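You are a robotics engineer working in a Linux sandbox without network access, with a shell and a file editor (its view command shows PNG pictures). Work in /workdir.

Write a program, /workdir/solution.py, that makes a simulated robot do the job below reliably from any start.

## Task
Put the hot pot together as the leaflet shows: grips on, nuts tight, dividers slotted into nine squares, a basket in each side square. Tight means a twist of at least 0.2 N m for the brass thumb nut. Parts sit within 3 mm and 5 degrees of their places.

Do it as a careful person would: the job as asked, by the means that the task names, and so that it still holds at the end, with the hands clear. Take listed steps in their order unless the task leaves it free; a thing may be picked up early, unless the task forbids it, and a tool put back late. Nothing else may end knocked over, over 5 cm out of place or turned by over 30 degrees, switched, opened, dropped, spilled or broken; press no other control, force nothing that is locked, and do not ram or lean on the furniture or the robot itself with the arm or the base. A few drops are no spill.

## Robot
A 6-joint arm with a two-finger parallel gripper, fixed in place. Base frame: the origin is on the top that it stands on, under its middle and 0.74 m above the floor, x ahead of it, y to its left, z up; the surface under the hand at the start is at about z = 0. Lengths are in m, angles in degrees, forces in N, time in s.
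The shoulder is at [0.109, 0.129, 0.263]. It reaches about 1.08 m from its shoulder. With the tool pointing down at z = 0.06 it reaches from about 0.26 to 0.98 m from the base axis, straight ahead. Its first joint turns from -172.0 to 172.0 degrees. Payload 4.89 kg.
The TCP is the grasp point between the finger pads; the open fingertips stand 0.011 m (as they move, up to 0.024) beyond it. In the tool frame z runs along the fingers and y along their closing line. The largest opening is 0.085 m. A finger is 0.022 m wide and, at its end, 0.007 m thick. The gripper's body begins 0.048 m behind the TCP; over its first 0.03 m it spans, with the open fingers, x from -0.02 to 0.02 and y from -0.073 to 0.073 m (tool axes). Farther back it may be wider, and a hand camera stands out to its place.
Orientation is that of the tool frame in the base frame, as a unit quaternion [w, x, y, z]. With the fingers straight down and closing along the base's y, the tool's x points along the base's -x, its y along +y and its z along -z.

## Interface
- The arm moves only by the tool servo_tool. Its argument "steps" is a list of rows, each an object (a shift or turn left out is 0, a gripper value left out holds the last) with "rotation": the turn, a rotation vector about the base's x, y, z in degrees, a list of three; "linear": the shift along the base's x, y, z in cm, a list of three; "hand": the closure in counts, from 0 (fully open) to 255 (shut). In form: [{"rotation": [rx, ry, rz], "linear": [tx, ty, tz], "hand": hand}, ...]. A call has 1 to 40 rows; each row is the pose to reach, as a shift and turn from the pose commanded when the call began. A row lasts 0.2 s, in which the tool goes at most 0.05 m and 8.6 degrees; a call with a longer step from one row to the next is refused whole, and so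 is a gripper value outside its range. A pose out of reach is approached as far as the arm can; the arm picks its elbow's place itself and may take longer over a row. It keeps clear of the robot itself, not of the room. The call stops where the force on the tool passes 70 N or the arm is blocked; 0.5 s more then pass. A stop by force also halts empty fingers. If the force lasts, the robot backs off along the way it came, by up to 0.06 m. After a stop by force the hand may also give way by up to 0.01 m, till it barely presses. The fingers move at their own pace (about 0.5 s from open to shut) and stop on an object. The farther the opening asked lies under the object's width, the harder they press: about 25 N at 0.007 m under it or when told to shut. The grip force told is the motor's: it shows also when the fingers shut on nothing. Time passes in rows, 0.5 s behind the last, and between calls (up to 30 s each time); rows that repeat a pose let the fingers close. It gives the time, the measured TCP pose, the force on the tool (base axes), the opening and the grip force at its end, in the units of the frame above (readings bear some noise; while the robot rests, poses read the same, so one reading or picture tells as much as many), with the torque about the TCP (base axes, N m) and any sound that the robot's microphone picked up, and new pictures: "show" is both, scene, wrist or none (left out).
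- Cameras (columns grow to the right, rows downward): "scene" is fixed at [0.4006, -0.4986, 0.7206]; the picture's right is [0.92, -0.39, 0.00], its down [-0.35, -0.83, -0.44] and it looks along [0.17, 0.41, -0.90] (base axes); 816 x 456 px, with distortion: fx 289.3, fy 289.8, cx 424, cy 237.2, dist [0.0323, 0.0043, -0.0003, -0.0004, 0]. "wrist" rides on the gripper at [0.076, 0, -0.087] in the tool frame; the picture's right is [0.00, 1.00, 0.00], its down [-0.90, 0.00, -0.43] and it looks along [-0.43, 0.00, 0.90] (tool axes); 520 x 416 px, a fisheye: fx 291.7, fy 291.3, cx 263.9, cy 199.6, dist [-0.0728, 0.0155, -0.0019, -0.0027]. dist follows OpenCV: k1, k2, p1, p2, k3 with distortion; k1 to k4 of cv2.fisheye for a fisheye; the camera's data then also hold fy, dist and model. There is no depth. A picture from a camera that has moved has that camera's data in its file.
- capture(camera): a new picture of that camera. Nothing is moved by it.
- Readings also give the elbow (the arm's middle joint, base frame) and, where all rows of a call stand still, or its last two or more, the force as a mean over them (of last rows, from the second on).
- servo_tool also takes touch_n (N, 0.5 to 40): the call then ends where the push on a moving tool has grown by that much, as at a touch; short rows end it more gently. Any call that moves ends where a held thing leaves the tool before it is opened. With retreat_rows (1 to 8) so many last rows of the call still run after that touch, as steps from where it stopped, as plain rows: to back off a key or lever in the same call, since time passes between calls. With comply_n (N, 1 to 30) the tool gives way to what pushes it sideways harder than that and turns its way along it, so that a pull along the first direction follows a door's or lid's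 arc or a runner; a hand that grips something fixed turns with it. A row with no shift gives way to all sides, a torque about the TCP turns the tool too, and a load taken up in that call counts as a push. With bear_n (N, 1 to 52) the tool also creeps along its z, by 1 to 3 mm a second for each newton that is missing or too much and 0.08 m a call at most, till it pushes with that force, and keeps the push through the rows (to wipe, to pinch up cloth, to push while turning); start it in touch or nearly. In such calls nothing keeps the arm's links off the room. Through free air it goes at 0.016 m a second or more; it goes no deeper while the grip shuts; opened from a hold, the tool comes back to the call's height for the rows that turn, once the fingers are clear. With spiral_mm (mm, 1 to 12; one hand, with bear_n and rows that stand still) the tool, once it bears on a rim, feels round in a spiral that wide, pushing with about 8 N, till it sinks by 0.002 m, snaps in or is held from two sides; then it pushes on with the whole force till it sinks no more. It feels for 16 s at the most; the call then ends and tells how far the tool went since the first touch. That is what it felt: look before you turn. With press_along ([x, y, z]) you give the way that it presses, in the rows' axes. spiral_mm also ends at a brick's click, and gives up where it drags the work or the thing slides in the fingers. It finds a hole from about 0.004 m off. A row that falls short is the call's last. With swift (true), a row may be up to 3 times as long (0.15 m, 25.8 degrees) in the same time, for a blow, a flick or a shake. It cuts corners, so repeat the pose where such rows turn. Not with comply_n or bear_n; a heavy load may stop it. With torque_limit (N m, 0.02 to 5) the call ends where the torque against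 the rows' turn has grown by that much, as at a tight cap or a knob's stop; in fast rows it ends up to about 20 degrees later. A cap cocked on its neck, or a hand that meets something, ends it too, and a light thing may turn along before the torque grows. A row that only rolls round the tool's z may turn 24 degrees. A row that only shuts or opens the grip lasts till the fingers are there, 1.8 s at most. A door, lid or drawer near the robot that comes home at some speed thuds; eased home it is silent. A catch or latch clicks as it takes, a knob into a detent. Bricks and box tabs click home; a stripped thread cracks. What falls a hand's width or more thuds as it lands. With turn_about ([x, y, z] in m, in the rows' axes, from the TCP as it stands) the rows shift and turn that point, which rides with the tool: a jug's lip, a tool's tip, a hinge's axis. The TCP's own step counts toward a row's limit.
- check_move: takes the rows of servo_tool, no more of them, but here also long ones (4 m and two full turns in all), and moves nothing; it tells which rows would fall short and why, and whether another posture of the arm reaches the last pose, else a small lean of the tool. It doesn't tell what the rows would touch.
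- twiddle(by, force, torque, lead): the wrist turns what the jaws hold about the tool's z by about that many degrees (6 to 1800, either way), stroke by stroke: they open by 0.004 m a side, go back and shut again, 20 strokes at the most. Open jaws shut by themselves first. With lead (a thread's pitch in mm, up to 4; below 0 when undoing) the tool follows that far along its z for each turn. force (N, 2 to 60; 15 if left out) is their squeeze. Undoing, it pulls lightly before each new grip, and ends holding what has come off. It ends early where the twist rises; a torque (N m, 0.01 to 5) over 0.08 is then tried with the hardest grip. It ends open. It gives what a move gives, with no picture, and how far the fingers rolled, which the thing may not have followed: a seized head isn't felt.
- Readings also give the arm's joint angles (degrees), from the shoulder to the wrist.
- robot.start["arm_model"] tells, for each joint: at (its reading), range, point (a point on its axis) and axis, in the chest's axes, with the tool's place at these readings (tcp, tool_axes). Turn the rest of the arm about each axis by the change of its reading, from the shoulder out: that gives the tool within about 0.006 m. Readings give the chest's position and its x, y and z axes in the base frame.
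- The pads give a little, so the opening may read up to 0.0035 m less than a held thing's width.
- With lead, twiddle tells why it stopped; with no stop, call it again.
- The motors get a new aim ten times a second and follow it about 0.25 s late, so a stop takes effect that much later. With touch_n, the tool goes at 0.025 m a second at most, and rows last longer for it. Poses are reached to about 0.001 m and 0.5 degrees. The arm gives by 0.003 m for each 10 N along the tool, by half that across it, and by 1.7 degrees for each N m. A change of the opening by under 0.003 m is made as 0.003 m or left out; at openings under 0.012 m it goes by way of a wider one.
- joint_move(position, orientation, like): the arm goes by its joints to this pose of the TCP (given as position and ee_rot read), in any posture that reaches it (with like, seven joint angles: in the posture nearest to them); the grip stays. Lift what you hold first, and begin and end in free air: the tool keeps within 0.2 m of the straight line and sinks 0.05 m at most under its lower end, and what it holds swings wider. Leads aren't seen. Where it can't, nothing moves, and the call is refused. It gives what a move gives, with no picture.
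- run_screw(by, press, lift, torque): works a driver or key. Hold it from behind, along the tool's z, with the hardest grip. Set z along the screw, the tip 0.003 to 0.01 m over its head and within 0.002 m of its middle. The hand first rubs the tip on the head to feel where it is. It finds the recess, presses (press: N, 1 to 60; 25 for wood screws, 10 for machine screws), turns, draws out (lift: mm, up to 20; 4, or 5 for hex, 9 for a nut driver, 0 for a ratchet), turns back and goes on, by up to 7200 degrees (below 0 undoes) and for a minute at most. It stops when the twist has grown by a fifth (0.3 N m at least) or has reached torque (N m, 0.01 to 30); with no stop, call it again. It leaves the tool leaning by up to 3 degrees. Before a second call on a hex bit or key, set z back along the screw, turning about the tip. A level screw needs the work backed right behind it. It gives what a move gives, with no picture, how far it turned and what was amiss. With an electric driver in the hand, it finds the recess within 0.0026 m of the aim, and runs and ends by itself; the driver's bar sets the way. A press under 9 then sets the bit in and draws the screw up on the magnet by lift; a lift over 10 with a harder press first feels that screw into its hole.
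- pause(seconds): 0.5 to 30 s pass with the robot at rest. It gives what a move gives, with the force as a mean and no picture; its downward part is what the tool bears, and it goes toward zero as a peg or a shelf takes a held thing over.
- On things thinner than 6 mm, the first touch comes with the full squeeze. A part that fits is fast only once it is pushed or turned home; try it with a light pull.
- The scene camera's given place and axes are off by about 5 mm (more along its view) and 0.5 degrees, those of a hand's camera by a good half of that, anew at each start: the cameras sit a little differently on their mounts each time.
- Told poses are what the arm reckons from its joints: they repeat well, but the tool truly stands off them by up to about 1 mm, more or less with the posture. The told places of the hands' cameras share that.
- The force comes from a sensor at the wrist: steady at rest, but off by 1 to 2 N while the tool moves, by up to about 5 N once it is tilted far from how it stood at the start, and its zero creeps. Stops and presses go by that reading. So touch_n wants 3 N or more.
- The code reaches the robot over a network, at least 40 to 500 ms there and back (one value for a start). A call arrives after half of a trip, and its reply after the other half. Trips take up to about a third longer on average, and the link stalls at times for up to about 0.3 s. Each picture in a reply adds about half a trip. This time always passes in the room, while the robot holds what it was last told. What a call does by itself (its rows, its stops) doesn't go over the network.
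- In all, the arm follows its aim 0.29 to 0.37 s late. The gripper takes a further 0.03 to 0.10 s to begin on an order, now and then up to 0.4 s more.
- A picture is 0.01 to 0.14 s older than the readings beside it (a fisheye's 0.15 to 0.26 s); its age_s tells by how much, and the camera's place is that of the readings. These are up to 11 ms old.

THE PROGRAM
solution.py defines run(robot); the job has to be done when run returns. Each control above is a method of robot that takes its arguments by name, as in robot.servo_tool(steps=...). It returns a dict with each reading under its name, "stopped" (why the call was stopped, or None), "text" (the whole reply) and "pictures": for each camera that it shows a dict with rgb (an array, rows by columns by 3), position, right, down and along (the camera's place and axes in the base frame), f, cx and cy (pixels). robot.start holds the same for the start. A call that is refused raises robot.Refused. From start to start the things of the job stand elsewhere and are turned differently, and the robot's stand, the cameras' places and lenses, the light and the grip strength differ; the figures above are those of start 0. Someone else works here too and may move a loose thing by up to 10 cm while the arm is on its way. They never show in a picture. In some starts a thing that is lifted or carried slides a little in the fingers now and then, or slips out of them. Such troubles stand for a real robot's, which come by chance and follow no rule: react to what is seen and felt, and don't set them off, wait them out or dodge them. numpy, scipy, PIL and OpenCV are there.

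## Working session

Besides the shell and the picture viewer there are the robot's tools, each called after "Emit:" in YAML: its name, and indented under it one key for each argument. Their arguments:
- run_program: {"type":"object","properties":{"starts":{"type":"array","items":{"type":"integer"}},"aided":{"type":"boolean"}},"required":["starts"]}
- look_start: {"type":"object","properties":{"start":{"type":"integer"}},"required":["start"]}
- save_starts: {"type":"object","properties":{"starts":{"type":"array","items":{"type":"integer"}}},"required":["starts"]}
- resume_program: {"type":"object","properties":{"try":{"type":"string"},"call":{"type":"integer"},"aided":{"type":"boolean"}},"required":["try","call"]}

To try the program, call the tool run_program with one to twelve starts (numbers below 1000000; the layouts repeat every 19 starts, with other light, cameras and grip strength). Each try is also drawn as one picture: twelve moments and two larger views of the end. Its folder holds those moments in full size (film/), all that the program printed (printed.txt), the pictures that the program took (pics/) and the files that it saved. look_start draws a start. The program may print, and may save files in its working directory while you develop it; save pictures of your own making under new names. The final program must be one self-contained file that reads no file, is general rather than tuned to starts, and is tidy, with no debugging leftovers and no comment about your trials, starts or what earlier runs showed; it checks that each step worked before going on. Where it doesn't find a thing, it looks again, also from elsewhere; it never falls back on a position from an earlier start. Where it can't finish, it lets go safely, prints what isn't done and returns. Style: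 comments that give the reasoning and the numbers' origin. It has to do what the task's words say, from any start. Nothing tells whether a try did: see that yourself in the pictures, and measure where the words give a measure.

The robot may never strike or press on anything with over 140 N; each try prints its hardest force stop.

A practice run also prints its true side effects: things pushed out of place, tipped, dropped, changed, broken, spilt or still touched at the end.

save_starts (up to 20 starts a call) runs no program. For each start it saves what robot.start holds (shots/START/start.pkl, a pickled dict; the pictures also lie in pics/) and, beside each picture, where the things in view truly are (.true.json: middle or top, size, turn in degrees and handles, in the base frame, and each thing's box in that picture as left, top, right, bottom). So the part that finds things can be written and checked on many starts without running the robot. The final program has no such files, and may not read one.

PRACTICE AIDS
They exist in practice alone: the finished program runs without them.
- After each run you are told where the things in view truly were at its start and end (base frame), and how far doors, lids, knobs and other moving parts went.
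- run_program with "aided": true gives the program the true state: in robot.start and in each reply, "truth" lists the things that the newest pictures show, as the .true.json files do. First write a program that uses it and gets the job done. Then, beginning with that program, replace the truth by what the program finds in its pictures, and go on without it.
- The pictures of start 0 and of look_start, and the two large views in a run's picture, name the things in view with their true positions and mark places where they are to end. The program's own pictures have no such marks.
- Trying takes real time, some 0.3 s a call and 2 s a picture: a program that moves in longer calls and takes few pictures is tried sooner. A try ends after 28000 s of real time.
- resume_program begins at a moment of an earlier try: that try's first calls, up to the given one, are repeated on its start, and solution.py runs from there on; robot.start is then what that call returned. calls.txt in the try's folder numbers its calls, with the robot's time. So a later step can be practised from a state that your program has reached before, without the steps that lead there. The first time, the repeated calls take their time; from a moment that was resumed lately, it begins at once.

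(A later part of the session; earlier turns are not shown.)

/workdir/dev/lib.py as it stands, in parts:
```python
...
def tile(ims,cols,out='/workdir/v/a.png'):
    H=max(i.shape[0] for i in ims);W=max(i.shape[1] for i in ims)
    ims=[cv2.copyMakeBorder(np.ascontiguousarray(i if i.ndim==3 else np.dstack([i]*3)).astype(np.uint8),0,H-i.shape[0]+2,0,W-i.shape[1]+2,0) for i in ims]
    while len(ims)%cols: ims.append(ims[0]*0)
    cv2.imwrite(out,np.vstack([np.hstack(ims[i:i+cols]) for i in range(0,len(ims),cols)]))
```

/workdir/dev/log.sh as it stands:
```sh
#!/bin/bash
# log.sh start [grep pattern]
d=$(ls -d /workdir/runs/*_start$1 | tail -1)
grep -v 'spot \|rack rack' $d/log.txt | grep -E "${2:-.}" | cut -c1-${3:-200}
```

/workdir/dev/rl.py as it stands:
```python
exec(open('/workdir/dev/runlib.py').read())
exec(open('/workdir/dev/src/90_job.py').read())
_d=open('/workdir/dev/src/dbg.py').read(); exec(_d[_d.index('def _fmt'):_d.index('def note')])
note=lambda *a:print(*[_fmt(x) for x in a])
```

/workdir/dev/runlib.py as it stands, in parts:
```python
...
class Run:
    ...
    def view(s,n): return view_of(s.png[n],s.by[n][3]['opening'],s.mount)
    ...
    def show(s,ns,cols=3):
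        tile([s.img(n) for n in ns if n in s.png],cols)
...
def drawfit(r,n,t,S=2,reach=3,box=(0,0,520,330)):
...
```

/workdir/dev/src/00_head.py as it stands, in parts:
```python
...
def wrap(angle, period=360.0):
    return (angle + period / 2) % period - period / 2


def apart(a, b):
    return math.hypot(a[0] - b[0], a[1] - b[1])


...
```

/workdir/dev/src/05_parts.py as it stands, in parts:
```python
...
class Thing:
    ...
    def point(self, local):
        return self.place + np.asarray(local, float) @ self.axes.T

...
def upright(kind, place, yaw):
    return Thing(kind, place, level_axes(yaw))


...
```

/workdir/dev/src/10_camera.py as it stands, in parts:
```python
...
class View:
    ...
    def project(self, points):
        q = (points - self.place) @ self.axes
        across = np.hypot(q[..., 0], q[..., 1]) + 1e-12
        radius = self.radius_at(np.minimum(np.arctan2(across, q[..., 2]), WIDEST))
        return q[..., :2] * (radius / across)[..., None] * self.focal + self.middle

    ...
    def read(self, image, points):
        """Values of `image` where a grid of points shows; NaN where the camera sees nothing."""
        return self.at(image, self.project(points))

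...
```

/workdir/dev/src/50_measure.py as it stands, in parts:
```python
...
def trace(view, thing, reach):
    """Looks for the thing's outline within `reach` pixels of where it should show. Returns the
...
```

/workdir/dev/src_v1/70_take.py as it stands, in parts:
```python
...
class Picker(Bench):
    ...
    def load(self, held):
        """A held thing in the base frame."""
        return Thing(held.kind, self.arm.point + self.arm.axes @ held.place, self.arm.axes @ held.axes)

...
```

```bash
cd /workdir/dev; ./log.sh 100 . 260 | sed -n 1,40p; cat ../runs/060_start100/calls.txt | sed -n 28,50p | cut -c1-200; python3 - <<'E'
exec(open('rl.py').read())
r=Run('060_start100')
for n in range(33,46):
    c=r.by[n]; print(n,c[1],str(c[2])[:150],c[3]['position'],c[3]['opening'],c[3]['ft_force'])
print(r.by[42][3]['text'])
print(list(r.png)[:30])
E
```

```text
[12 30.7] pot 0.7799 0.6008
[12 30.7] wall 0.5488 0.23 45
[25 63.3] calib pot[541.9,-202.2,0.0 yaw 27.25 tilt 0.0,-0.0] 0.9543 [ 0.58 -0.65 -3.24] [-0.2977 -0.1689 -0.0025] leaflet[670.0,-30.0,0.0 yaw 45.00 tilt 0.0,0.0] wall[832.6,132.6,0.0 yaw 45.00 tilt 0.0,0.0]
[25 63.3] bias [-0.6477  0.2043  0.    ]
[25 63.3] wall 0.5718 0.23 45
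[25 63.3] == grip False None
[31 86.2] pot pot[542.0,-202.3,-0.1 yaw 27.25 tilt 0.0,0.0] 0.9847 [ 0.124  -0.1241 -0.0862]
[36 96.8] hover grip[773.8,-311.6,-0.0 yaw 33.11 tilt 0.0,0.0] 0.9766 [-0.1208  0.5983 -0.0484]
[42 109.3]   STOP servo_tool stopped in row 1: the force on the tool passed its limit at 70 N (the readings are from after the stop) (0.772 -0.31 0.0241) (-0.1 0.4 3.1) 0
[42 109.3] shut 0.028 0 26.8 [ 0.77 -0.31  0.02 32.88 -0.01 -0.36] (-0.1 0.4 3.1)
[44 113.2] TROUBLE the jaws shut to 0.0 mm, which is no grip
[44 113.2] == grip True None
[47 119.5] == grip False [ 0.7738 -0.3116 -0.    ]
[50 125.3] pot pot[542.0,-202.0,0.0 yaw 27.25 tilt -0.0,0.0] 0.9841 [-0.0327  0.3003  0.0226]
[59 153.1] body grip[753.1,-352.3,13.9 yaw 11.77 tilt 0.0,57.3] 87.73 4 ((146 16) (71 88) (151 14) (154 18))
[59 153.1] body grip[904.5,-186.9,46.6 yaw -51.92 tilt -39.3,41.6] 87.51 2 ((107 40) (85 88) (102 39) (107 49))
[59 153.1] near ((grip[753.1,-352.3,13.9 yaw 11.77 tilt 0.0,57.3] 0.7344) (grip[904.5,-186.9,46.6 yaw -51.92 tilt -39.3,41.6] 0.3958))
[68 182.0] body grip[752.7,-351.9,14.2 yaw -168.77 tilt -0.0,57.3] 91.85 4 ((194 26) (91 92) (207 18) (192 27))
[68 182.0] body grip[790.1,-377.4,115.5 yaw -240.11 tilt 11.7,1.4] 11.92 3 ((362 12) (383 102) (380 17) (372 37))
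[68 182.0] near ((grip[752.7,-351.9,14.2 yaw -168.77 tilt -0.0,57.3] 0.6875) (grip[790.1,-377.4,115.5 yaw -240.11 tilt 11.7,1.4] 0.2292))
[68 182.0] located grip[755.4,-365.6,13.8 yaw 11.23 tilt -0.0,-57.3] 88.15
[68 182.0] stage 0 212 6
[76 203.3] pinch [   0.75   -0.36    0.03 -168.78    0.      1.85] 0.014 [ 0.    7.   16.11]
[77 205.1] shut 0.014 0.0139 44.7 [   0.75   -0.36    0.03 -168.75   -0.16    1.6 ] (-0.1 0.4 1.5)
[77 205.1] lift [ 0.  0. 20.]
[85 228.4]   STOP servo_tool stopped in row 14: touch (0.4613 -0.4348 0.0269) (0.6 0.4 1.3) 0.0139
[85 228.4] lowered -1.929 (0.6 0.4 1.3)
[85 228.4] set down [  0.46  -0.44   0.03 -79.85  -0.2  -41.85] -1.929
[90 238.2] == grip False [ 0.4725 -0.4331  0.0149]
[93 245.0] pot pot[541.8,-202.6,-0.2 yaw 27.28 tilt -0.0,-0.0] 0.9809 [-0.115  -0.5634 -0.1747]
[102 273.8] body grip[498.1,-459.6,131.2 yaw -60.70 tilt -7.3,56.7] 85.57 2 ((248 2) (242 86) (255 19) (260 18))
[102 273.8] near ((grip[498.1,-459.6,131.2 yaw -60.70 tilt -7.3,56.7] 0.2292))
[110 295.1] body grip[555.7,-432.2,2.4 yaw 22.31 tilt -3.7,-0.0] 3.684 4 ((42 4) (166 86) (47 5) (49 3))
[110 295.1] body grip[682.6,-386.9,53.8 yaw 20.98 tilt -30.9,-10.9] 34.87 2 ((90 35) (97 88) (104 47) (97 50))
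[110 295.1] body grip[671.6,-487.2,80.7 yaw -182.33 tilt 40.9,-3.1] 45.71 2 ((101 30) (99 92) (95 45) (91 46))
[110 295.1] near ((grip[555.7,-432.2,2.4 yaw 22.31 tilt -3.7,-0.0] 0.9844) (grip[682.6,-386.9,53.8 yaw 20.98 tilt -30.9,-10.9] 0.3125) (grip[671.6,-487.2,80.7 yaw -182.33 tilt 40.9,-3.1] 0.2708))
[119 323.9] body grip[556.0,-431.9,-0.1 yaw 22.17 tilt -0.2,-0.1] 0.2139 4 ((105 0) (245 89) (129 10) (125 8))
[119 323.9] body grip[611.0,-428.1,111.4 yaw 31.22 tilt -34.1,-0.5] 36.52 3 ((379 7) (337 98) (296 37) (364 25))
[119 323.9] body grip[534.9,-420.5,116.6 yaw -22.11 tilt -10.8,55.4] 79.94 4 ((493 25) (488 80) (498 25) (505 15))
[119 323.9] near ((grip[556.0,-431.9,-0.1 yaw 22.17 tilt -0.2,-0.1] 0.5781) (grip[611.0,-428.1,111.4 yaw 31.22 tilt -34.1,-0.5] 0.2083) (grip[534.9,-420.5,116.6 yaw -22.11 tilt -10.8,55.4] 0.1562))
28 76.8 s servo_tool
29 80.9 s servo_tool
30 84.9 s servo_tool
31 86.2 s servo_tool
32 89.5 s servo_tool
33 90.8 s servo_tool
34 93.2 s servo_tool
35 95.5 s servo_tool
36 96.8 s servo_tool
37 101.2 s servo_tool
38 103.0 s servo_tool
39 104.7 s servo_tool
40 106.4 s servo_tool
41 108.2 s servo_tool
42 109.3 s servo_tool
43 111.3 s servo_tool
44 113.2 s servo_tool
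45 115.0 s servo_tool
46 117.5 s servo_tool
47 119.5 s servo_tool
48 121.2 s servo_tool
49 124.0 s servo_tool
50 125.3 s servo_tool
33 servo_tool {'steps': [{}, {}], 'show': 'wrist'} [0.8169, -0.2866, 0.2265] 0.0852 [-0.4, -0.1, 0.4]
34 servo_tool {'steps': [{'hand': 116.12669683257919}, {'hand': 116.12669683257919}, {'hand': 116.12669683257919}]} [0.8169, -0.2865, 0.2264] 0.0461 [-0.4, 0.0, 0.4]
35 servo_tool {'steps': [{'linear': [-0.6316902380286704, -0.39428617685162703, -1.0400527739104881], 'rotation': [1.0583583900795475, -1.8602126798359033, 0.836587 [0.7739, -0.3119, 0.098] 0.0461 [0.0, -0.2, 0.5]
36 servo_tool {'steps': [{}, {}], 'show': 'wrist'} [0.7739, -0.3119, 0.0982] 0.0461 [0.1, -0.2, 0.6]
37 servo_tool {'steps': [{'linear': [-0.005314880962992152, 0.0032384782975347637, -0.4685276557205062], 'rotation': [0.01197427859952325, -0.012176813583044028, -0 [0.7731, -0.312, 0.0301] 0.0461 [-0.8, 0.9, 4.9]
38 servo_tool {'steps': [{'linear': [6.919638877445067e-05, 0.014644293615756476, -0.05447870895189978], 'rotation': [0.019290570354749532, 0.03560601234014684, 0.0 [0.7732, -0.3119, 0.0299] 0.0464 [-0.7, 0.4, 8.5]
39 servo_tool {'steps': [{'linear': [-0.002430503405026485, 0.012142793785713257, -0.04947259829147614], 'rotation': [0.09355484543003373, 0.08747402476170155, 0.02 [0.7735, -0.3115, 0.0296] 0.0464 [-0.4, 0.1, 11.4]
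40 servo_tool {'steps': [{'linear': [-0.009927639711626579, 0.002143610455562772, -0.04196533476527875], 'rotation': [0.06615946461793032, 0.07929432877622603, 0.05 [0.774, -0.3118, 0.0296] 0.0467 [-0.4, -0.4, 14.0]
41 servo_tool {'steps': [{'linear': [-0.02243005641356932, 0.009643972352474384, -0.0419773105894649], 'rotation': [0.052062028001509594, -0.07412738353010688, -0.0 [0.7739, -0.3115, 0.0294] 0.0467 [1.0, 0.1, 17.0]
42 servo_tool {'steps': [{'hand': 255.0}, {'hand': 255.0}, {'hand': 255.0}]} [0.772, -0.31, 0.0241] 0.0 [-0.1, 0.4, 3.1]
43 servo_tool {'steps': [{'hand': 116.12669683257919}, {'hand': 116.12669683257919}, {'hand': 116.12669683257919}]} [0.7725, -0.3106, 0.0241] 0.0461 [0.2, 0.2, 0.0]
44 servo_tool {'steps': [{'linear': [0.010046130925844832, -0.013570470922830147, 1.2303475273654008], 'rotation': [-0.06785936293353076, -0.03996647803139772, 0.03 [0.7729, -0.3111, 0.0981] 0.0461 [0.4, -0.2, -0.3]
45 servo_tool {'steps': [{'hand': 101.35746606334843}, {'hand': 101.35746606334843}, {'hand': 101.35746606334843}]} [0.7729, -0.3111, 0.098] 0.0512 [0.3, 0.0, -0.4]
clock: 109.3
position: [0.772, -0.31, 0.0241]
ee_rot: [-0.001, -0.283, 0.959, 0.003]
ft_force: [-0.1, 0.4, 3.1]
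mean force: [0.42, 0.01, 17.63]
ft_torque: [-0.01, 0.01, 0.01]
opening: 0.0
grip_force: 26.8
joint angles: [-33.5, 55.9, 0.0, 70.7, 126.3, 89.8, -66.4]
elbow: [0.3569, -0.1889, 0.5009]
joints allow a turn about the tool's z of: [240.0, -100.0]
chest position: [0.0, -0.0, 0.263]
chest axes: [[1.0, 0.0, 0.0001], [0.0, 1.0, 0.0], [-0.0001, 0.0, 1.0]]
stops so far: 1, the hardest at 70 N
stopped in row 1: the force on the tool passed its limit at 70 N (the readings are from after the stop); the commanded pose is now the measured one
[6, 8, 10, 12, 14, 16, 18, 21, 23, 25, 28, 31, 33, 36, 50, 52, 54, 57, 59, 61, 63, 65, 68, 93, 95, 97, 99, 102, 104, 106]
```

```bash
cd /workdir/dev; python3 - <<'E'
exec(open('rl.py').read())
r=Run('060_start100')
print(r.by[37][3]['text']); print(r.by[37][2]['steps'][-1], r.by[37][2].get('touch_n'))
r.show([33,36,52,54],2)
E
cat ../runs/060_start100/printed.txt; ls ../runs/060_start100
```

```text
clock: 101.2
position: [0.7731, -0.312, 0.0301]
ee_rot: [0.001, -0.285, 0.959, -0.001]
ft_force: [-0.8, 0.9, 4.9]
ft_torque: [-0.14, -0.01, 0.02]
opening: 0.0461
grip_force: 0.1
joint angles: [-33.6, 55.5, 0.0, 70.9, 126.5, 89.9, -66.6]
elbow: [0.356, -0.1878, 0.5041]
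joints allow a turn about the tool's z of: [240.0, -100.0]
chest position: [0.0, -0.0, 0.263]
chest axes: [[1.0, 0.0, 0.0001], [0.0, 1.0, 0.0], [-0.0001, 0.0, 1.0]]
{'linear': [-0.0797232144449267, 0.04857717446303811, -7.027914835807597], 'rotation': [0.1751190682530469, -0.1870062353413476, -2.999447812481277]} 8.0
Setback: the jaws shut to 0.0 mm, which is no grip
Setback: it slipped out of the fingers
calls.pkl
calls.txt
film
film.png
log.txt
pics
printed.txt
solution.py
state119.pkl
state160.pkl
state68.pkl
```

View /workdir/v/a.png

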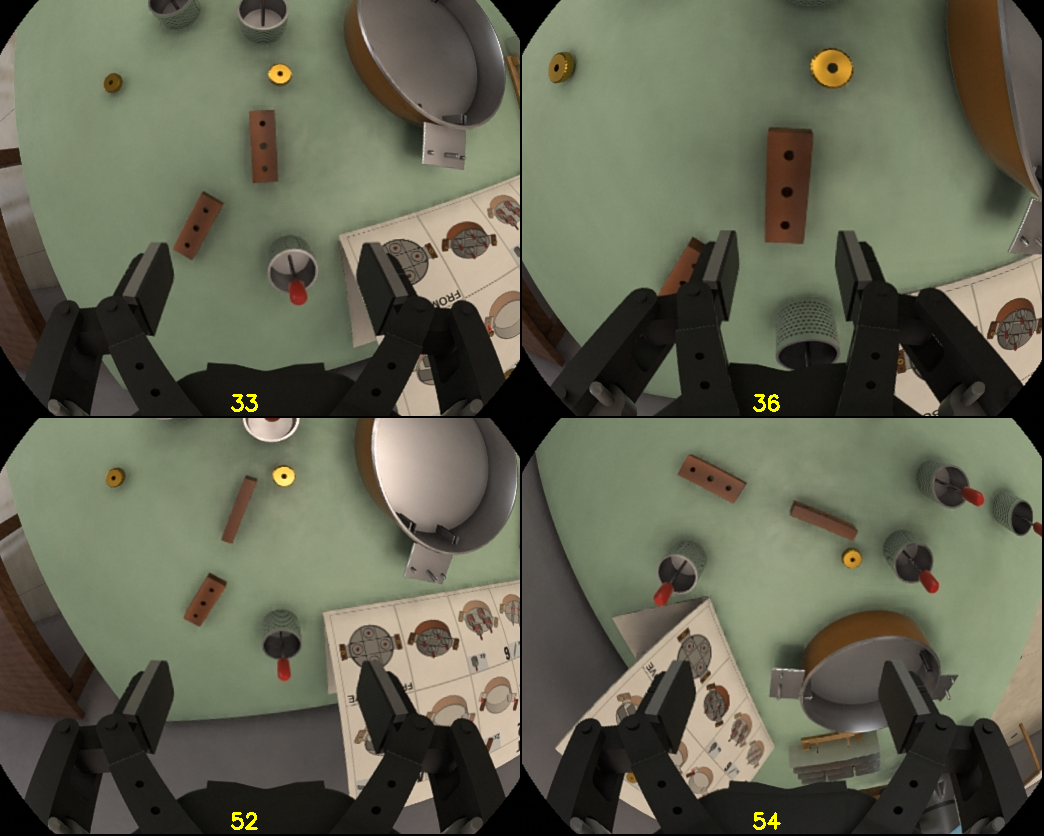

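```bash
cd /workdir/dev; python3 - <<'E'
import pickle,glob,numpy as np
out=[]
for f in sorted(glob.glob('/workdir/runs/0[4-6]*_start*/calls.pkl')):
    try: C=pickle.load(open(f,'rb'))
    except Exception: continue
    for i,c in enumerate(C):
        if c[2].get('touch_n')==8.0 and not c[3].get('stopped'):
            j=i+1
            while j<len(C) and 'steps' in C[j][2] and 'linear' in C[j][2]['steps'][0] and 'touch_n' not in C[j][2]: j+=1
            if j<len(C) and 'steps' in C[j][2] and 'hand' in C[j][2]['steps'][0]:
                b=np.array(C[i-1][3]['ft_force'])
                out.append((np.linalg.norm(np.array(C[j-1][3]['ft_force'])-b),np.linalg.norm(np.array(C[i][3]['ft_force'])-b),f.split('/')[3],c[0],j-i,C[j][3]['opening']))
out.sort(reverse=True); print(len(out)); 
for o in out[:16]: print(o)
print(np.percentile([o[0] for o in out],[50,90,99]))
E
./log.sh 96 'pot |TROUBLE|==|calib' 200 | sed -n 1,75p
```

```text
808
(np.float64(16.42741610844505), np.float64(4.528796749689701), '060_start100', 37, 5, 0.0)
(np.float64(2.0445048300260873), np.float64(1.5588457268119895), '055_start75', 333, 5, 0.002)
(np.float64(2.0248456731316584), np.float64(1.2569805089976533), '060_start93', 423, 5, 0.0156)
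(np.float64(1.9672315572906003), np.float64(1.4422205101855958), '055_start77', 194, 5, 0.002)
(np.float64(1.905255888325765), np.float64(1.2449899597988734), '056_start88', 159, 5, 0.0259)
(np.float64(1.8439088914585775), np.float64(1.4142135623730951), '060_start91', 37, 5, 0.0279)
(np.float64(1.791647286716892), np.float64(1.268857754044952), '056_start83', 476, 5, 0.0156)
(np.float64(1.772004514666935), np.float64(1.004987562112089), '056_start83', 418, 5, 0.016)
(np.float64(1.74928556845359), np.float64(0.547722557505166), '055_start78', 387, 5, 0.0155)
(np.float64(1.7291616465790582), np.float64(1.9442222095223582), '056_start86', 110, 5, 0.0252)
(np.float64(1.6583123951777), np.float64(0.7874007874011811), '055_start77', 38, 5, 0.028)
(np.float64(1.6552945357246849), np.float64(1.3038404810405297), '055_start75', 186, 5, 0.026)
(np.float64(1.6309506430300091), np.float64(0.8602325267042626), '055_start77', 116, 5, 0.026)
(np.float64(1.5937377450509227), np.float64(0.7000000000000001), '060_start93', 311, 5, 0.016)
(np.float64(1.5748015748023623), np.float64(1.51657508881031), '056_start82', 338, 5, 0.0159)
(np.float64(1.5297058540778357), np.float64(1.0440306508910548), '055_start71', 174, 5, 0.0252)
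[0.6164414  1.15455449 1.74787689]
[12 28.3] pot 0.7561 0.7891
[25 56.6] calib pot[338.9,-552.3,-0.0 yaw 77.78 tilt -0.0,-0.0] 0.843 [ 2.77  2.22 -1.34] [-0.1922 -0.039   0.0955] leaflet[525.0,-430.0,0.0 yaw 0.00 tilt 0.0,0.0] wall[730.0,-428.2,0.0 yaw 0.50 tilt 
[25 56.6] == grip False None
[31 78.4] pot pot[338.9,-552.4,0.1 yaw 77.79 tilt -0.0,-0.0] 0.8333 [-0.0121 -0.0473  0.0754]
[45 108.7] TROUBLE the jaws shut to 0.0 mm, which is no grip
[45 108.7] == grip True None
[48 114.1] == grip False [ 0.3542 -0.8486 -0.    ]
[51 119.3] pot pot[339.5,-552.2,0.0 yaw 78.03 tilt 0.0,0.0] 0.6739 [0.5448 0.1904 0.015 ]
[69 169.8] == grip False None
[75 184.8] pot pot[339.2,-552.7,0.2 yaw 78.04 tilt -0.0,0.0] 0.869 [-0.2112 -0.4601  0.166 ]
[87 209.1] pot pot[339.5,-553.6,0.0 yaw 78.04 tilt -0.0,0.0] 0.4 [ 0.2547 -0.954   0.0003]
[89 212.7] pot pot[338.8,-552.5,-0.0 yaw 77.82 tilt -0.0,0.0] 0.7089 [-0.412   0.1734 -0.0318]
[91 216.1] pot pot[339.3,-554.1,0.0 yaw 77.82 tilt -0.0,0.0] 0.5 [ 0.47 -1.61  0.  ]
[99 231.3] == grip False None
[105 244.8] pot pot with one grip[338.7,-552.4,0.2 yaw 77.90 tilt -0.0,0.0] 0.7831 [-0.1714  0.0428  0.246 ]
[120 273.7] pot pot with one grip[338.4,-552.7,-0.0 yaw 77.90 tilt -0.0,0.0] 0.9836 [-0.292  -0.2452 -0.0102]
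[128 289.2] == nut False None
[134 303.0] pot pot with two grips[339.0,-552.2,0.2 yaw 77.99 tilt -0.0,0.0] 0.8786 [0.3365 0.2771 0.2159]
[149 331.6] pot pot with two grips[339.0,-551.8,-0.0 yaw 77.99 tilt 0.0,0.0] 0.5714 [ 0.0161  0.3448 -0.0014]
[170 528.0] == nut False None
[176 541.5] pot pot with two grips[338.2,-550.6,-0.0 yaw 78.76 tilt 0.0,-0.0] 0.7226 [-0.75  1.52 -0.02]
[201 594.4] pot pot with two grips[337.0,-548.3,0.0 yaw 78.76 tilt -0.0,0.0] 0.25 [-1.23  2.39  0.  ]
[203 597.9] pot pot with two grips[337.4,-551.5,0.0 yaw 78.76 tilt 0.0,-0.0] 1 [-0.8724 -0.8397  0.0023]
[205 601.3] pot pot with two grips[336.9,-547.0,0.0 yaw 78.76 tilt -0.0,0.0] 0.2 [-0.46  4.45  0.  ]
[231 804.4] == divider False None
[237 817.9] pot pot with two grips[337.8,-551.7,0.1 yaw 78.82 tilt 0.0,0.0] 0.9605 [ 0.3827 -0.1879  0.0908]
[252 854.5] pot pot with two grips[338.5,-551.3,0.2 yaw 78.93 tilt 0.0,-0.0] 0.869 [0.7821 0.3659 0.1787]
[263 882.3] == divider False None
[269 895.4] pot pot with two grips[337.7,-551.3,0.0 yaw 78.74 tilt 0.0,-0.0] 0.907 [-0.8445  0.0114  0.0259]
[284 931.6] pot pot with two grips[337.2,-552.2,0.0 yaw 78.31 tilt -0.0,0.0] 0.9565 [-0.4992 -0.9474  0.0367]
[293 948.5] pot pot with two grips[334.8,-548.7,-0.0 yaw 64.21 tilt 0.0,-0.0] 0.8125 [-2.35  3.59 -0.  ]
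[295 952.2] pot pot with two grips[336.9,-552.5,0.0 yaw 64.21 tilt 0.0,0.0] 0.7794 [ 2.03 -3.84  0.02]
[305 978.9] TROUBLE the divider does not sit in its place
[305 978.9] == divider True [ 0.3673 -0.5643  0.004 ]
[306 980.4] == divider False [ 0.3673 -0.5643  0.004 ]
[309 984.8] pot pot with two grips[337.7,-551.9,-0.0 yaw 62.96 tilt 0.0,0.0] 0.7547 [ 2.82 -3.27 -0.  ]
[318 1008.9] inpot divider[360.3,-556.1,5.0 yaw -108.43 tilt 0.0,57.3] 0.2652 0.03497
[326 1029.9] inpot divider[360.2,-556.7,5.0 yaw -108.43 tilt -0.0,57.3] 0.2411 0.09562
[340 1073.4] TROUBLE it slipped out of the fingers
[340 1073.4] == divider True None
[341 1074.8] == divider False [ 0.5303 -0.197   0.2566]
[344 1080.8] pot pot with two grips[337.7,-551.3,0.0 yaw 62.97 tilt -0.0,0.0] 0.7339 [0.0873 0.589  0.0444]
[375 1168.7] == divider False [ 0.4197 -0.1318  0.0074]
[378 1175.1] pot pot with two grips[338.1,-550.6,-0.0 yaw 60.43 tilt 0.0,0.0] 0.6701 [ 0.3982  0.7011 -0.0012]
[413 1270.8] == divider False [ 0.5279 -0.0804  0.0018]
[416 1277.5] pot pot with two grips[337.6,-551.6,-0.0 yaw 59.44 tilt 0.0,0.0] 0.7449 [-0.5863 -0.9992 -0.0004]
[449 1365.0] == divider False [ 0.5274 -0.0815  0.0019]
[452 1371.6] pot pot with two grips[337.1,-550.8,-0.0 yaw 65.24 tilt 0.0,0.0] 0.6344 [-0.4972  0.8208 -0.0009]
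[475 1439.5] TROUBLE it slipped out of the fingers
[475 1439.5] == divider True None
[478 1444.9] == divider False [ 0.5279 -0.0875  0.0417]
[483 1460.3] pot pot with two grips[337.5,-550.8,-0.0 yaw 70.10 tilt -0.0,0.0] 0.7619 [ 0.4088  0.0103 -0.0011]
[527 1582.5] == divider False [ 0.235  -0.5692  0.0715]
[530 1587.0] pot pot with two grips[338.1,-550.5,0.0 yaw 70.12 tilt -0.0,0.0] 0.2844 [0.666  0.3065 0.0077]
[532 1589.8] pot pot with two grips[336.9,-550.8,0.0 yaw -200.80 tilt -0.0,0.0] 0.19 [0.4085 0.9838 0.0008]
[534 1592.5] pot pot with two grips[338.5,-550.7,0.0 yaw -134.26 tilt 0.0,-0.0] 0.3217 [ 0.1198 -0.8701  0.0044]
[536 1595.3] pot pot with two grips[337.3,-551.3,-0.0 yaw -200.79 tilt -0.0,0.0] 0.1333 [0.3923 0.4267 0.0011]
[536 1595.3] TROUBLE the pot is not where it was
[536 1595.3] == divider True [ 0.235  -0.5692  0.0715]
[536 1595.3] == divider False [ 0.235  -0.5692  0.0715]
[539 1599.4] pot pot with two grips[337.0,-551.0,0.0 yaw -200.94 tilt 0.0,0.0] 0.1538 [-0.364   0.1047  0.0008]
[541 1602.2] pot pot with two grips[337.2,-551.5,-0.0 yaw -201.33 tilt 0.0,-0.0] 0.301 [ 0.3442 -0.452  -0.0035]
[543 1605.0] pot pot with two grips[336.1,-550.7,-0.0 yaw -201.64 tilt 0.0,-0.0] 0.129 [-1.254   0.7573  0.0001]
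[545 1607.8] pot pot with two grips[337.3,-551.4,0.0 yaw -200.93 tilt 0.0,-0.0] 0.2843 [-1.69  1.2   0.  ]
[545 1607.8] TROUBLE the pot is not where it was
[545 1607.8] == divider True [ 0.235  -0.5692  0.0715]
[545 1607.8] == divider False [ 0.235  -0.5692  0.0715]
[548 1611.9] pot pot with two grips[340.1,-552.3,0.0 yaw -201.26 tilt 0.0,0.0] 0.1429 [ 2.8  -0.95  0.  ]
[550 1614.7] pot pot with two grips[341.6,-553.1,-0.0 yaw -212.00 tilt -0.0,0.0] 0.05263 [ 3.69 -1.97  0.  ]
[552 1617.4] pot pot with two grips[336.4,-551.2,0.0 yaw -200.59 tilt 0.0,0.0] 0.122 [-2.42  0.09  0.  ]
[554 1620.2] pot pot with two grips[335.8,-551.7,-0.0 yaw -200.75 tilt 0.0,0.0] 0.1167 [-0.5676 -0.5066 -0.0002]
[554 1620.2] TROUBLE the pot is not where it was
[554 1620.2] == divider True [ 0.235  -0.5692  0.0715]
[554 1620.2] == divider False [ 0.235  -0.5692  0.0715]
[557 1624.3] pot pot with two grips[334.3,-550.6,-0.0 yaw -199.93 tilt -0.0,0.0] 0.09756 [-2.47  0.25  0.  ]
```

```bash
cd /workdir/dev; python3 - <<'E'
exec(open('rl.py').read())
r=Run('060_start96')
P=upright('pot with two grips',[0.3375,-0.5515,0],78.6)
ns=[n for n in r.png if n in (235,237,284,293,309,530)]
tile([drawfit(r,n,P,S=1.3,box=(30,0,460,330)) for n in ns],2)
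print(ns)
E
```

```text
[237, 284, 293, 309, 530]
```

View /workdir/v/a.png

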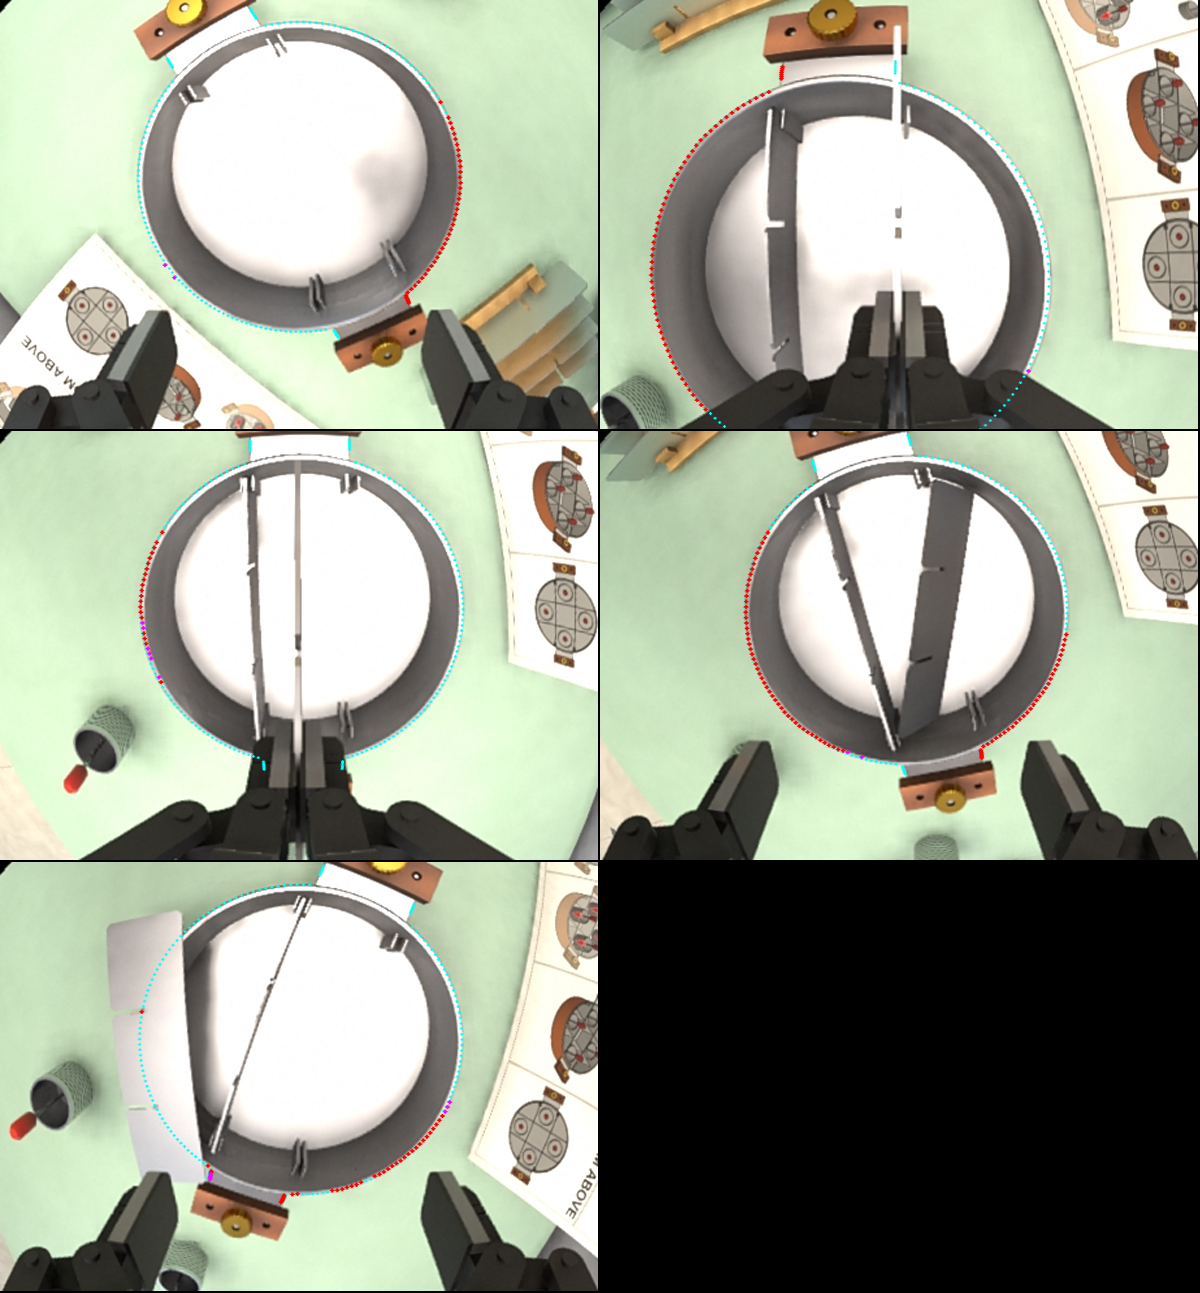

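```bash
cd /workdir/dev; cat > bn.py <<'E'
exec(open('rl.py').read())
import sys
def pots(run):
    out=[]
    for l in open(f'/workdir/runs/{run}/log.txt'):
        m=re.match(r'\[(\d+) [\d.]+\] pot (pot[a-z ]*)\[([-\d.]+),([-\d.]+),[-\d.]+ yaw ([-\d.]+) .*?\] ([\d.]+)',l)
        if m: out.append((int(m[1]),upright(m[2],[float(m[3])/1e3,float(m[4])/1e3,0],float(m[5])),float(m[6])))
    return out
if __name__=='__main__':
  for d in sorted(glob.glob('/workdir/runs/060_start*')+glob.glob('/workdir/runs/056_start*')):
    run=os.path.basename(d); r=Run(run); A=[];B=[];cnt=0;tot=0
    for n,p,sh in pots(run)[:22]:
        if sh<0.6 or n not in r.png or r.by[n][3]['opening']<0.08 or (run.endswith('96') and n>290): continue
        v=r.view(n); burnt=v.burnt.copy()
        pts,e,nor,k=trace(v,p,3); a=((e-v.project(p.point(pts)))*nor).sum(1)
        v.burnt=burnt&False
        pts2,e2,nor2,k2=trace(v,p,3); b=((e2-v.project(p.point(pts2)))*nor2).sum(1)
        new=np.array([not (np.abs(pts-q).sum(1)<1e-9).any() for q in pts2],bool)
        A+=list(a);B+=list(b[new]); cnt+=k2-k; tot+=k2
    q=lambda x:np.round(np.percentile(x,[10,50,90]),2) if len(x) else None
    print(run,'plain',len(A),q(A),'burnt',len(B),'of',cnt,q(B),'all',tot)
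E
python3 bn.py
```

```text
056_start79 plain 1790 [-0.55  0.03  0.49] burnt 147 of 147 [-0.45  0.02  0.46] all 1938
056_start80 plain 1907 [-0.49 -0.02  0.35] burnt 31 of 31 [-0.26  0.02  0.2 ] all 1938
056_start81 plain 1956 [-0.48 -0.09  0.27] burnt 284 of 284 [-0.47  0.14  0.7 ] all 2244
056_start82 plain 1790 [-0.45  0.07  0.42] burnt 146 of 145 [-0.28  0.14  0.48] all 1936
056_start83 plain 1947 [-0.4  -0.05  0.31] burnt 432 of 432 [-0.53 -0.21  0.17] all 2381
056_start84 plain 1505 [-0.4  -0.05  0.34] burnt 373 of 373 [-0.48 -0.04  0.32] all 1879
056_start85 plain 1452 [-0.46  0.03  0.39] burnt 421 of 422 [-0.58 -0.19  0.27] all 1937
056_start86 plain 1750 [-0.36 -0.01  0.37] burnt 138 of 139 [-0.69 -0.17  0.17] all 1891
056_start87 plain 1478 [-0.38  0.07  0.46] burnt 346 of 346 [-0.53  0.    0.53] all 1892
056_start88 plain 1581 [-0.32 -0.01  0.38] burnt 305 of 306 [-0.37  0.    0.47] all 1890
056_start89 plain 2393 [-0.45 -0.09  0.2 ] burnt 58 of 58 [-0.74 -0.49  0.1 ] all 2581
056_start90 plain 1621 [-0.49  0.05  0.51] burnt 219 of 219 [-0.19  0.21  0.59] all 1937
060_start100 plain 2595 [-0.45 -0.06  0.23] burnt 431 of 431 [-0.51 -0.09  0.49] all 3042
060_start101 plain 2896 [-0.54 -0.06  0.35] burnt 0 of 0 None all 2898
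060_start102 plain 1573 [-0.34  0.04  0.44] burnt 314 of 314 [-0.38 -0.01  0.41] all 1888
060_start91 plain 2568 [-0.46  0.03  0.49] burnt 0 of 0 None all 2616
060_start92 plain 1987 [-0.41 -0.01  0.32] burnt 245 of 245 [-0.59 -0.17  0.13] all 2235
060_start93 plain 2046 [-0.47 -0.02  0.34] burnt 0 of 0 None all 2093
060_start94 plain 1643 [-0.47  0.01  0.46] burnt 127 of 127 [-0.3   0.03  0.43] all 1933
060_start95 plain 1938 [-0.5  -0.03  0.4 ] burnt 0 of 0 None all 1938
060_start96 plain 810 [-0.56  0.08  0.76] burnt 717 of 917 [-0.41  0.16  0.64] all 1811
060_start97 plain 2197 [-0.41  0.03  0.44] burnt 77 of 77 [-0.29  0.01  0.52] all 2284
060_start98 plain 1790 [-0.45 -0.01  0.43] burnt 148 of 149 [-0.47 -0.09  0.26] all 1938
060_start99 plain 2281 [-0.48  0.    0.4 ] burnt 5 of 5 [0.04 0.7  0.74] all 2286
```

```bash
cd /workdir/dev; cat > bo.py <<'E'
exec(open('bn.py').read().split("if __name__")[0])
far=[];close=[];turn=[]
for d in sorted(glob.glob('/workdir/runs/0[4-6]*_start*')):
    if not os.path.exists(d+'/log.txt'): continue
    run=os.path.basename(d)
    for l in open(d+'/log.txt'):
        m=re.match(r'\[(\d+) [\d.]+\] dip \((.*)\)',l)
        if m:
            v=[float(x) for x in m[2].split()]
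            (far if len(v)==2 else close).append((np.mean(v),run,int(m[1]),v))
    P=pots(run)
    for a,b in zip(P,P[1:]): turn.append((abs(wrap(b[1].yaw-a[1].yaw)),apart(a[1].place,b[1].place)*1e3,run,b[0],b[2]))
bins=np.arange(-0.3,0.9,0.05)
print(np.round(bins,2))
print('far',np.histogram([f[0] for f in far],bins)[0]); print('close',np.histogram([f[0] for f in close],bins)[0])
print([ (round(f[0],2),)+f[1:] for f in sorted(close) if 0.12<f[0]<0.4])
print([ (round(f[0],2),)+f[1:] for f in sorted(far) if 0.17<f[0]<0.36])
print([(round(t[0],1),round(t[1],1))+t[2:] for t in sorted(turn,reverse=True) if not t[2].endswith('96')][:14])
E
python3 bo.py; ./log.sh 97 'dip|TROUBLE|==|divider div|hover' 160 | sed -n 1,100p | tail -62
```

```text
[-0.3  -0.25 -0.2  -0.15 -0.1  -0.05 -0.    0.05  0.1   0.15  0.2   0.25  0.3   0.35  0.4   0.45  0.5   0.55  0.6   0.65  0.7   0.75  0.8   0.85]
far [  0   0   1   2  22 196 188  44   6   0   0   1   1   3   6  20  35  41  59  48  15   0   0]
close [ 0  0  0  3  9 60 34  3  0  0  0  1  0  0  1  4  8 17 49 53  9  0  0]
[(np.float64(0.3), '060_start97', 219, [0.2968])]
[(np.float64(0.29), '056_start83', 262, [0.05411, 0.5221]), (np.float64(0.32), '053_start5', 64, [0.1133, 0.5317])]
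[(np.float64(2.5), 6.2, '045_start13', 225, 1.0), (np.float64(1.7), 0.8, '045_start11', 147, 1.0), (np.float64(1.4), 3.2, '055_start71', 195, 0.9366), (np.float64(1.3), 1.7, '045_start11', 192, 0.973), (np.float64(1.1), 1.8, '055_start78', 146, 1.0), (np.float64(1.0), 2.1, '055_start76', 191, 0.9914), (np.float64(1.0), 2.7, '056_start79', 180, 0.9811), (np.float64(1.0), 2.5, '060_start92', 140, 1.0), (np.float64(1.0), 2.2, '056_start86', 180, 1.0), (np.float64(1.0), 2.2, '045_start15', 447, 0.9943), (np.float64(1.0), 2.1, '055_start67', 215, 1.0), (np.float64(0.9), 1.0, '060_start102', 75, 0.9333), (np.float64(0.9), 0.8, '060_start102', 89, 1.0), (np.float64(0.9), 0.8, '055_start77', 185, 1.0)]
[131 464.2] == nut False None
[142 489.9] hover nut[797.8,-407.4,-0.0 yaw -266.63 tilt 0.0,-0.0] 0.7375 [ 1.0389 -0.3539 -0.0038]
[173 713.9] == divider False None
[182 735.7] divider divider[425.1,93.7,10.0 yaw 9.50 tilt 0.0,0.0] 0.8202
[182 735.7] divider divider[431.6,54.6,10.0 yaw 9.00 tilt 0.0,0.0] 0.8566
[182 735.7] divider divider[413.1,172.7,10.0 yaw 9.00 tilt 0.0,0.0] 0.628
[182 735.7] divider divider[419.4,133.2,10.0 yaw 9.00 tilt 0.0,0.0] 0.6441
[182 735.7] dip (0.03924 -0.03319)
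[182 735.7] dip (0.01469 0.0302)
[182 735.7] dip (0.7261 0.6662)
[182 735.7] dip (0.6488 0.6319)
[185 748.1] hover -0.625 0.9037
[185 748.1] dip (0.4219)
[206 799.7] == divider False None
[215 820.2] divider divider[432.2,54.6,10.0 yaw 9.00 tilt 0.0,0.0] 0.7655
[215 820.2] divider divider[412.7,173.0,10.0 yaw 9.00 tilt 0.0,0.0] 0.6778
[215 820.2] divider divider[426.0,93.8,10.0 yaw 9.00 tilt 0.0,0.0] 0.5886
[215 820.2] dip (0.02954 -0.05034)
[215 820.2] dip (0.5817 0.5896)
[215 820.2] dip (0.03555 0.06443)
[219 836.4] hover 0.125 0.9417
[219 836.4] dip (0.2968)
[222 842.0] divider divider[425.7,94.1,10.0 yaw 9.00 tilt 0.0,0.0] 0.6082
[222 842.0] divider divider[431.4,54.6,10.0 yaw 9.00 tilt 0.0,0.0] 0.7499
[222 842.0] divider divider[412.2,173.0,10.0 yaw 9.00 tilt 0.0,0.0] 0.5812
[222 842.0] dip (-0.01915 0.001474)
[222 842.0] dip (0.05972 -0.05555)
[222 842.0] dip (0.5154 0.5709)
[225 852.4] hover -0.625 0.9033
[225 852.4] dip (0.03188)
[228 858.0] divider divider[425.9,94.2,10.0 yaw 9.00 tilt 0.0,0.0] 0.5099
[228 858.0] divider divider[431.7,54.8,10.0 yaw 9.00 tilt 0.0,0.0] 0.8001
[228 858.0] divider divider[412.7,173.1,10.0 yaw 9.00 tilt 0.0,0.0] 0.6482
[228 858.0] dip (-0.09796 -0.06294)
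[228 858.0] dip (0.04115 -0.0718)
[228 858.0] dip (0.455 0.5422)
[231 867.7] hover -0.375 0.9019
[231 867.7] dip (-0.00958)
[234 874.0] divider divider[425.4,94.2,10.0 yaw 9.00 tilt 0.0,0.0] 0.6562
[234 874.0] divider divider[431.7,55.0,10.0 yaw 9.00 tilt 0.0,0.0] 0.7637
[234 874.0] divider divider[412.9,173.5,10.0 yaw 9.00 tilt 0.0,0.0] 0.6666
[234 874.0] dip (0.01832 0.03342)
[234 874.0] dip (0.005321 0.03169)
[234 874.0] dip (0.4745 0.5661)
[234 874.0] TROUBLE the rack holds no divider with its slots up
[234 874.0] == divider True None
[234 874.0] == divider False [0.4223 0.1142 0.    ]
[309 1113.1] TROUBLE the hand cannot get at the divider where it lies
[309 1113.1] == divider True [ 0.9486 -0.7003  0.0302]
[309 1113.1] == divider False [ 0.9486 -0.7003  0.0302]
[542 1867.8] TROUBLE the divider is nowhere to be seen
[542 1867.8] == divider True [ 0.9486 -0.7003  0.0302]
[542 1867.8] == divider False [ 0.9486 -0.7003  0.0302]
[775 2614.4] TROUBLE the divider is nowhere to be seen
[775 2614.4] == divider True [ 0.9486 -0.7003  0.0302]
[775 2614.4] == divider False [ 0.9486 -0.7003  0.0302]
[882 2963.5] TROUBLE the jaws shut to 0.0 mm, which is no divider
[882 2963.5] == divider True [ 0.8307 -0.1342  0.0341]
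[885 2969.6] == divider False [ 0.8307 -0.1342  0.0341]
[1117 3706.6] TROUBLE the divider is nowhere to be seen
[1117 3706.6] == divider True [ 0.8307 -0.1342  0.0341]
[1117 3706.6] == divider False [ 0.8307 -0.1342  0.0341]
```

```bash
cd /workdir/dev; ./log.sh 97 'plate|located|inpot|TROUBLE' 200 | awk '{ $2=""; print }' | sed -n 2,200p | grep -B2 'located' | cut -c1-190; echo; for d in ../runs/0[4-6]*_start*; do [ -f $d/log.txt ] && grep -B3 'located divider' $d/log.txt | grep ' plate ' | awk -v d=$(basename $d) '{printf "%s %s w=%s s=%s; ", d, $1, $(NF-2), $(NF-1)}'; done | fold -w 220
```

```text
[302  inpot divider[476.1,-229.6,5.0 yaw -225.00 tilt 0.0,57.3] 0.121 0.01295
[309  plate divider[944.4,-678.7,49.1 yaw 43.47 tilt 16.7,-40.2] 130.6 (0.3753 0.3955 0.4369 0.4432 0.4556) 0.6008 0.1547 0
[309  located divider[944.4,-678.7,49.1 yaw 43.47 tilt 16.7,-40.2] 130.6
--
[864  inpot divider[487.9,-257.5,5.0 yaw -198.43 tilt 0.0,57.3] 0.1057 0.01148
[873  plate divider[831.3,-133.7,5.1 yaw -225.29 tilt -0.1,-1.7] 1.683 (0.3804 0.3827 0.3906 0.4215 0.4805) 0.5539 0.1418 0
[873  located divider[831.3,-133.7,5.1 yaw -225.29 tilt -0.1,-1.7] 1.683

040_start62 [55 w=0.7158 s=-0.00334; 040_start62 [79 w=0.7482 s=0.8151; 040_start62 [108 w=0.7611 s=0.001742; 040_start62 [183 w=0.7786 s=0.6823; 044_start1 [102 w=0.7799 s=-0.003322; 044_start1 [261 w=0.7622 s=0.001929;
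 044_start1 [393 w=0.7578 s=0.002608; 044_start1 [514 w=0.7387 s=0.801; 044_start1 [538 w=0.7201 s=0.6745; 044_start3 [103 w=0.7679 s=-0.0003633; 044_start3 [212 w=0.6668 s=0.02975; 044_start3 [234 w=0.6673 s=-0.01233; 0
44_start3 [256 w=0.6621 s=0.01281; 044_start3 [278 w=0.6687 s=-0.003764; 044_start3 [305 w=0.6026 s=0.009874; 044_start4 [100 w=0.7752 s=0.0008304; 044_start4 [195 w=0.6287 s=-0.006633; 044_start4 [207 w=0.6369 s=0.825; 
044_start4 [219 w=0.6265 s=0.00153; 044_start4 [231 w=0.6291 s=-0.002702; 044_start4 [242 w=0.6448 s=0.8364; 044_start7 [116 w=0.7603 s=0.79; 044_start7 [246 w=0.4906 s=-0.00146; 044_start7 [258 w=0.4831 s=0.03154; 044_s
tart7 [270 w=0.4737 s=0.004699; 044_start7 [282 w=0.4759 s=0.4796; 044_start7 [293 w=0.474 s=-0.005584; 044_start9 [183 w=0.6799 s=0.6942; 044_start9 [421 w=0.7926 s=0.648; 044_start9 [509 w=0.755 s=0.695; 052_start11 [1
63 w=0.4772 s=-0.009695; 052_start11 [191 w=0.4846 s=-0.02474; 052_start11 [212 w=0.4831 s=0.008551; 052_start11 [236 w=0.4797 s=0.00863; 052_start11 [260 w=0.48 s=0.007454; 052_start11 [287 w=0.4816 s=-0.008266; 052_sta
rt11 [315 w=0.4808 s=0.003413; 052_start11 [343 w=0.4829 s=0.003373; 052_start11 [367 w=0.4829 s=0.00204; 053_start11 [128 w=0.5072 s=0.6162; 053_start11 [165 w=0.7271 s=0.7888; 053_start17 [310 w=0.7362 s=0.01173; 053_s
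tart17 [327 w=0.7517 s=0.02683; 053_start17 [346 w=0.7564 s=0.002115; 053_start17 [353 w=0.856 s=0.1225; 053_start17 [362 w=0.7333 s=0.1503; 053_start17 [371 w=0.7188 s=-0.004447; 053_start17 [378 w=0.6058 s=0.0979; 053_
start2 [178 w=0.5809 s=0.613; 053_start2 [210 w=0.8184 s=0.7754; 053_start5 [163 w=0.6482 s=0.01908; 053_start5 [172 w=0.8385 s=0.03917; 053_start5 [193 w=0.6221 s=-0.002548; 053_start5 [378 w=0.8059 s=0.1046; 053_start5
 [387 w=0.7026 s=0.03524; 053_start7 [174 w=0.4985 s=0.6102; 054_start17 [136 w=0.5714 s=0.6226; 054_start17 [171 w=0.8008 s=0.7113; 054_start5 [128 w=0.5358 s=0.6176; 054_start5 [163 w=0.7488 s=0.6942; 056_start89 [290 
w=0.798 s=0.8304; 056_start89 [314 w=0.8005 s=0.7363; 056_start89 [349 w=0.7938 s=0.7885; 060_start96 [387 w=0.6807 s=0.7419; 060_start96 [425 w=0.6858 s=0.7166; 060_start96 [460 w=0.7653 s=0.7478; 
```

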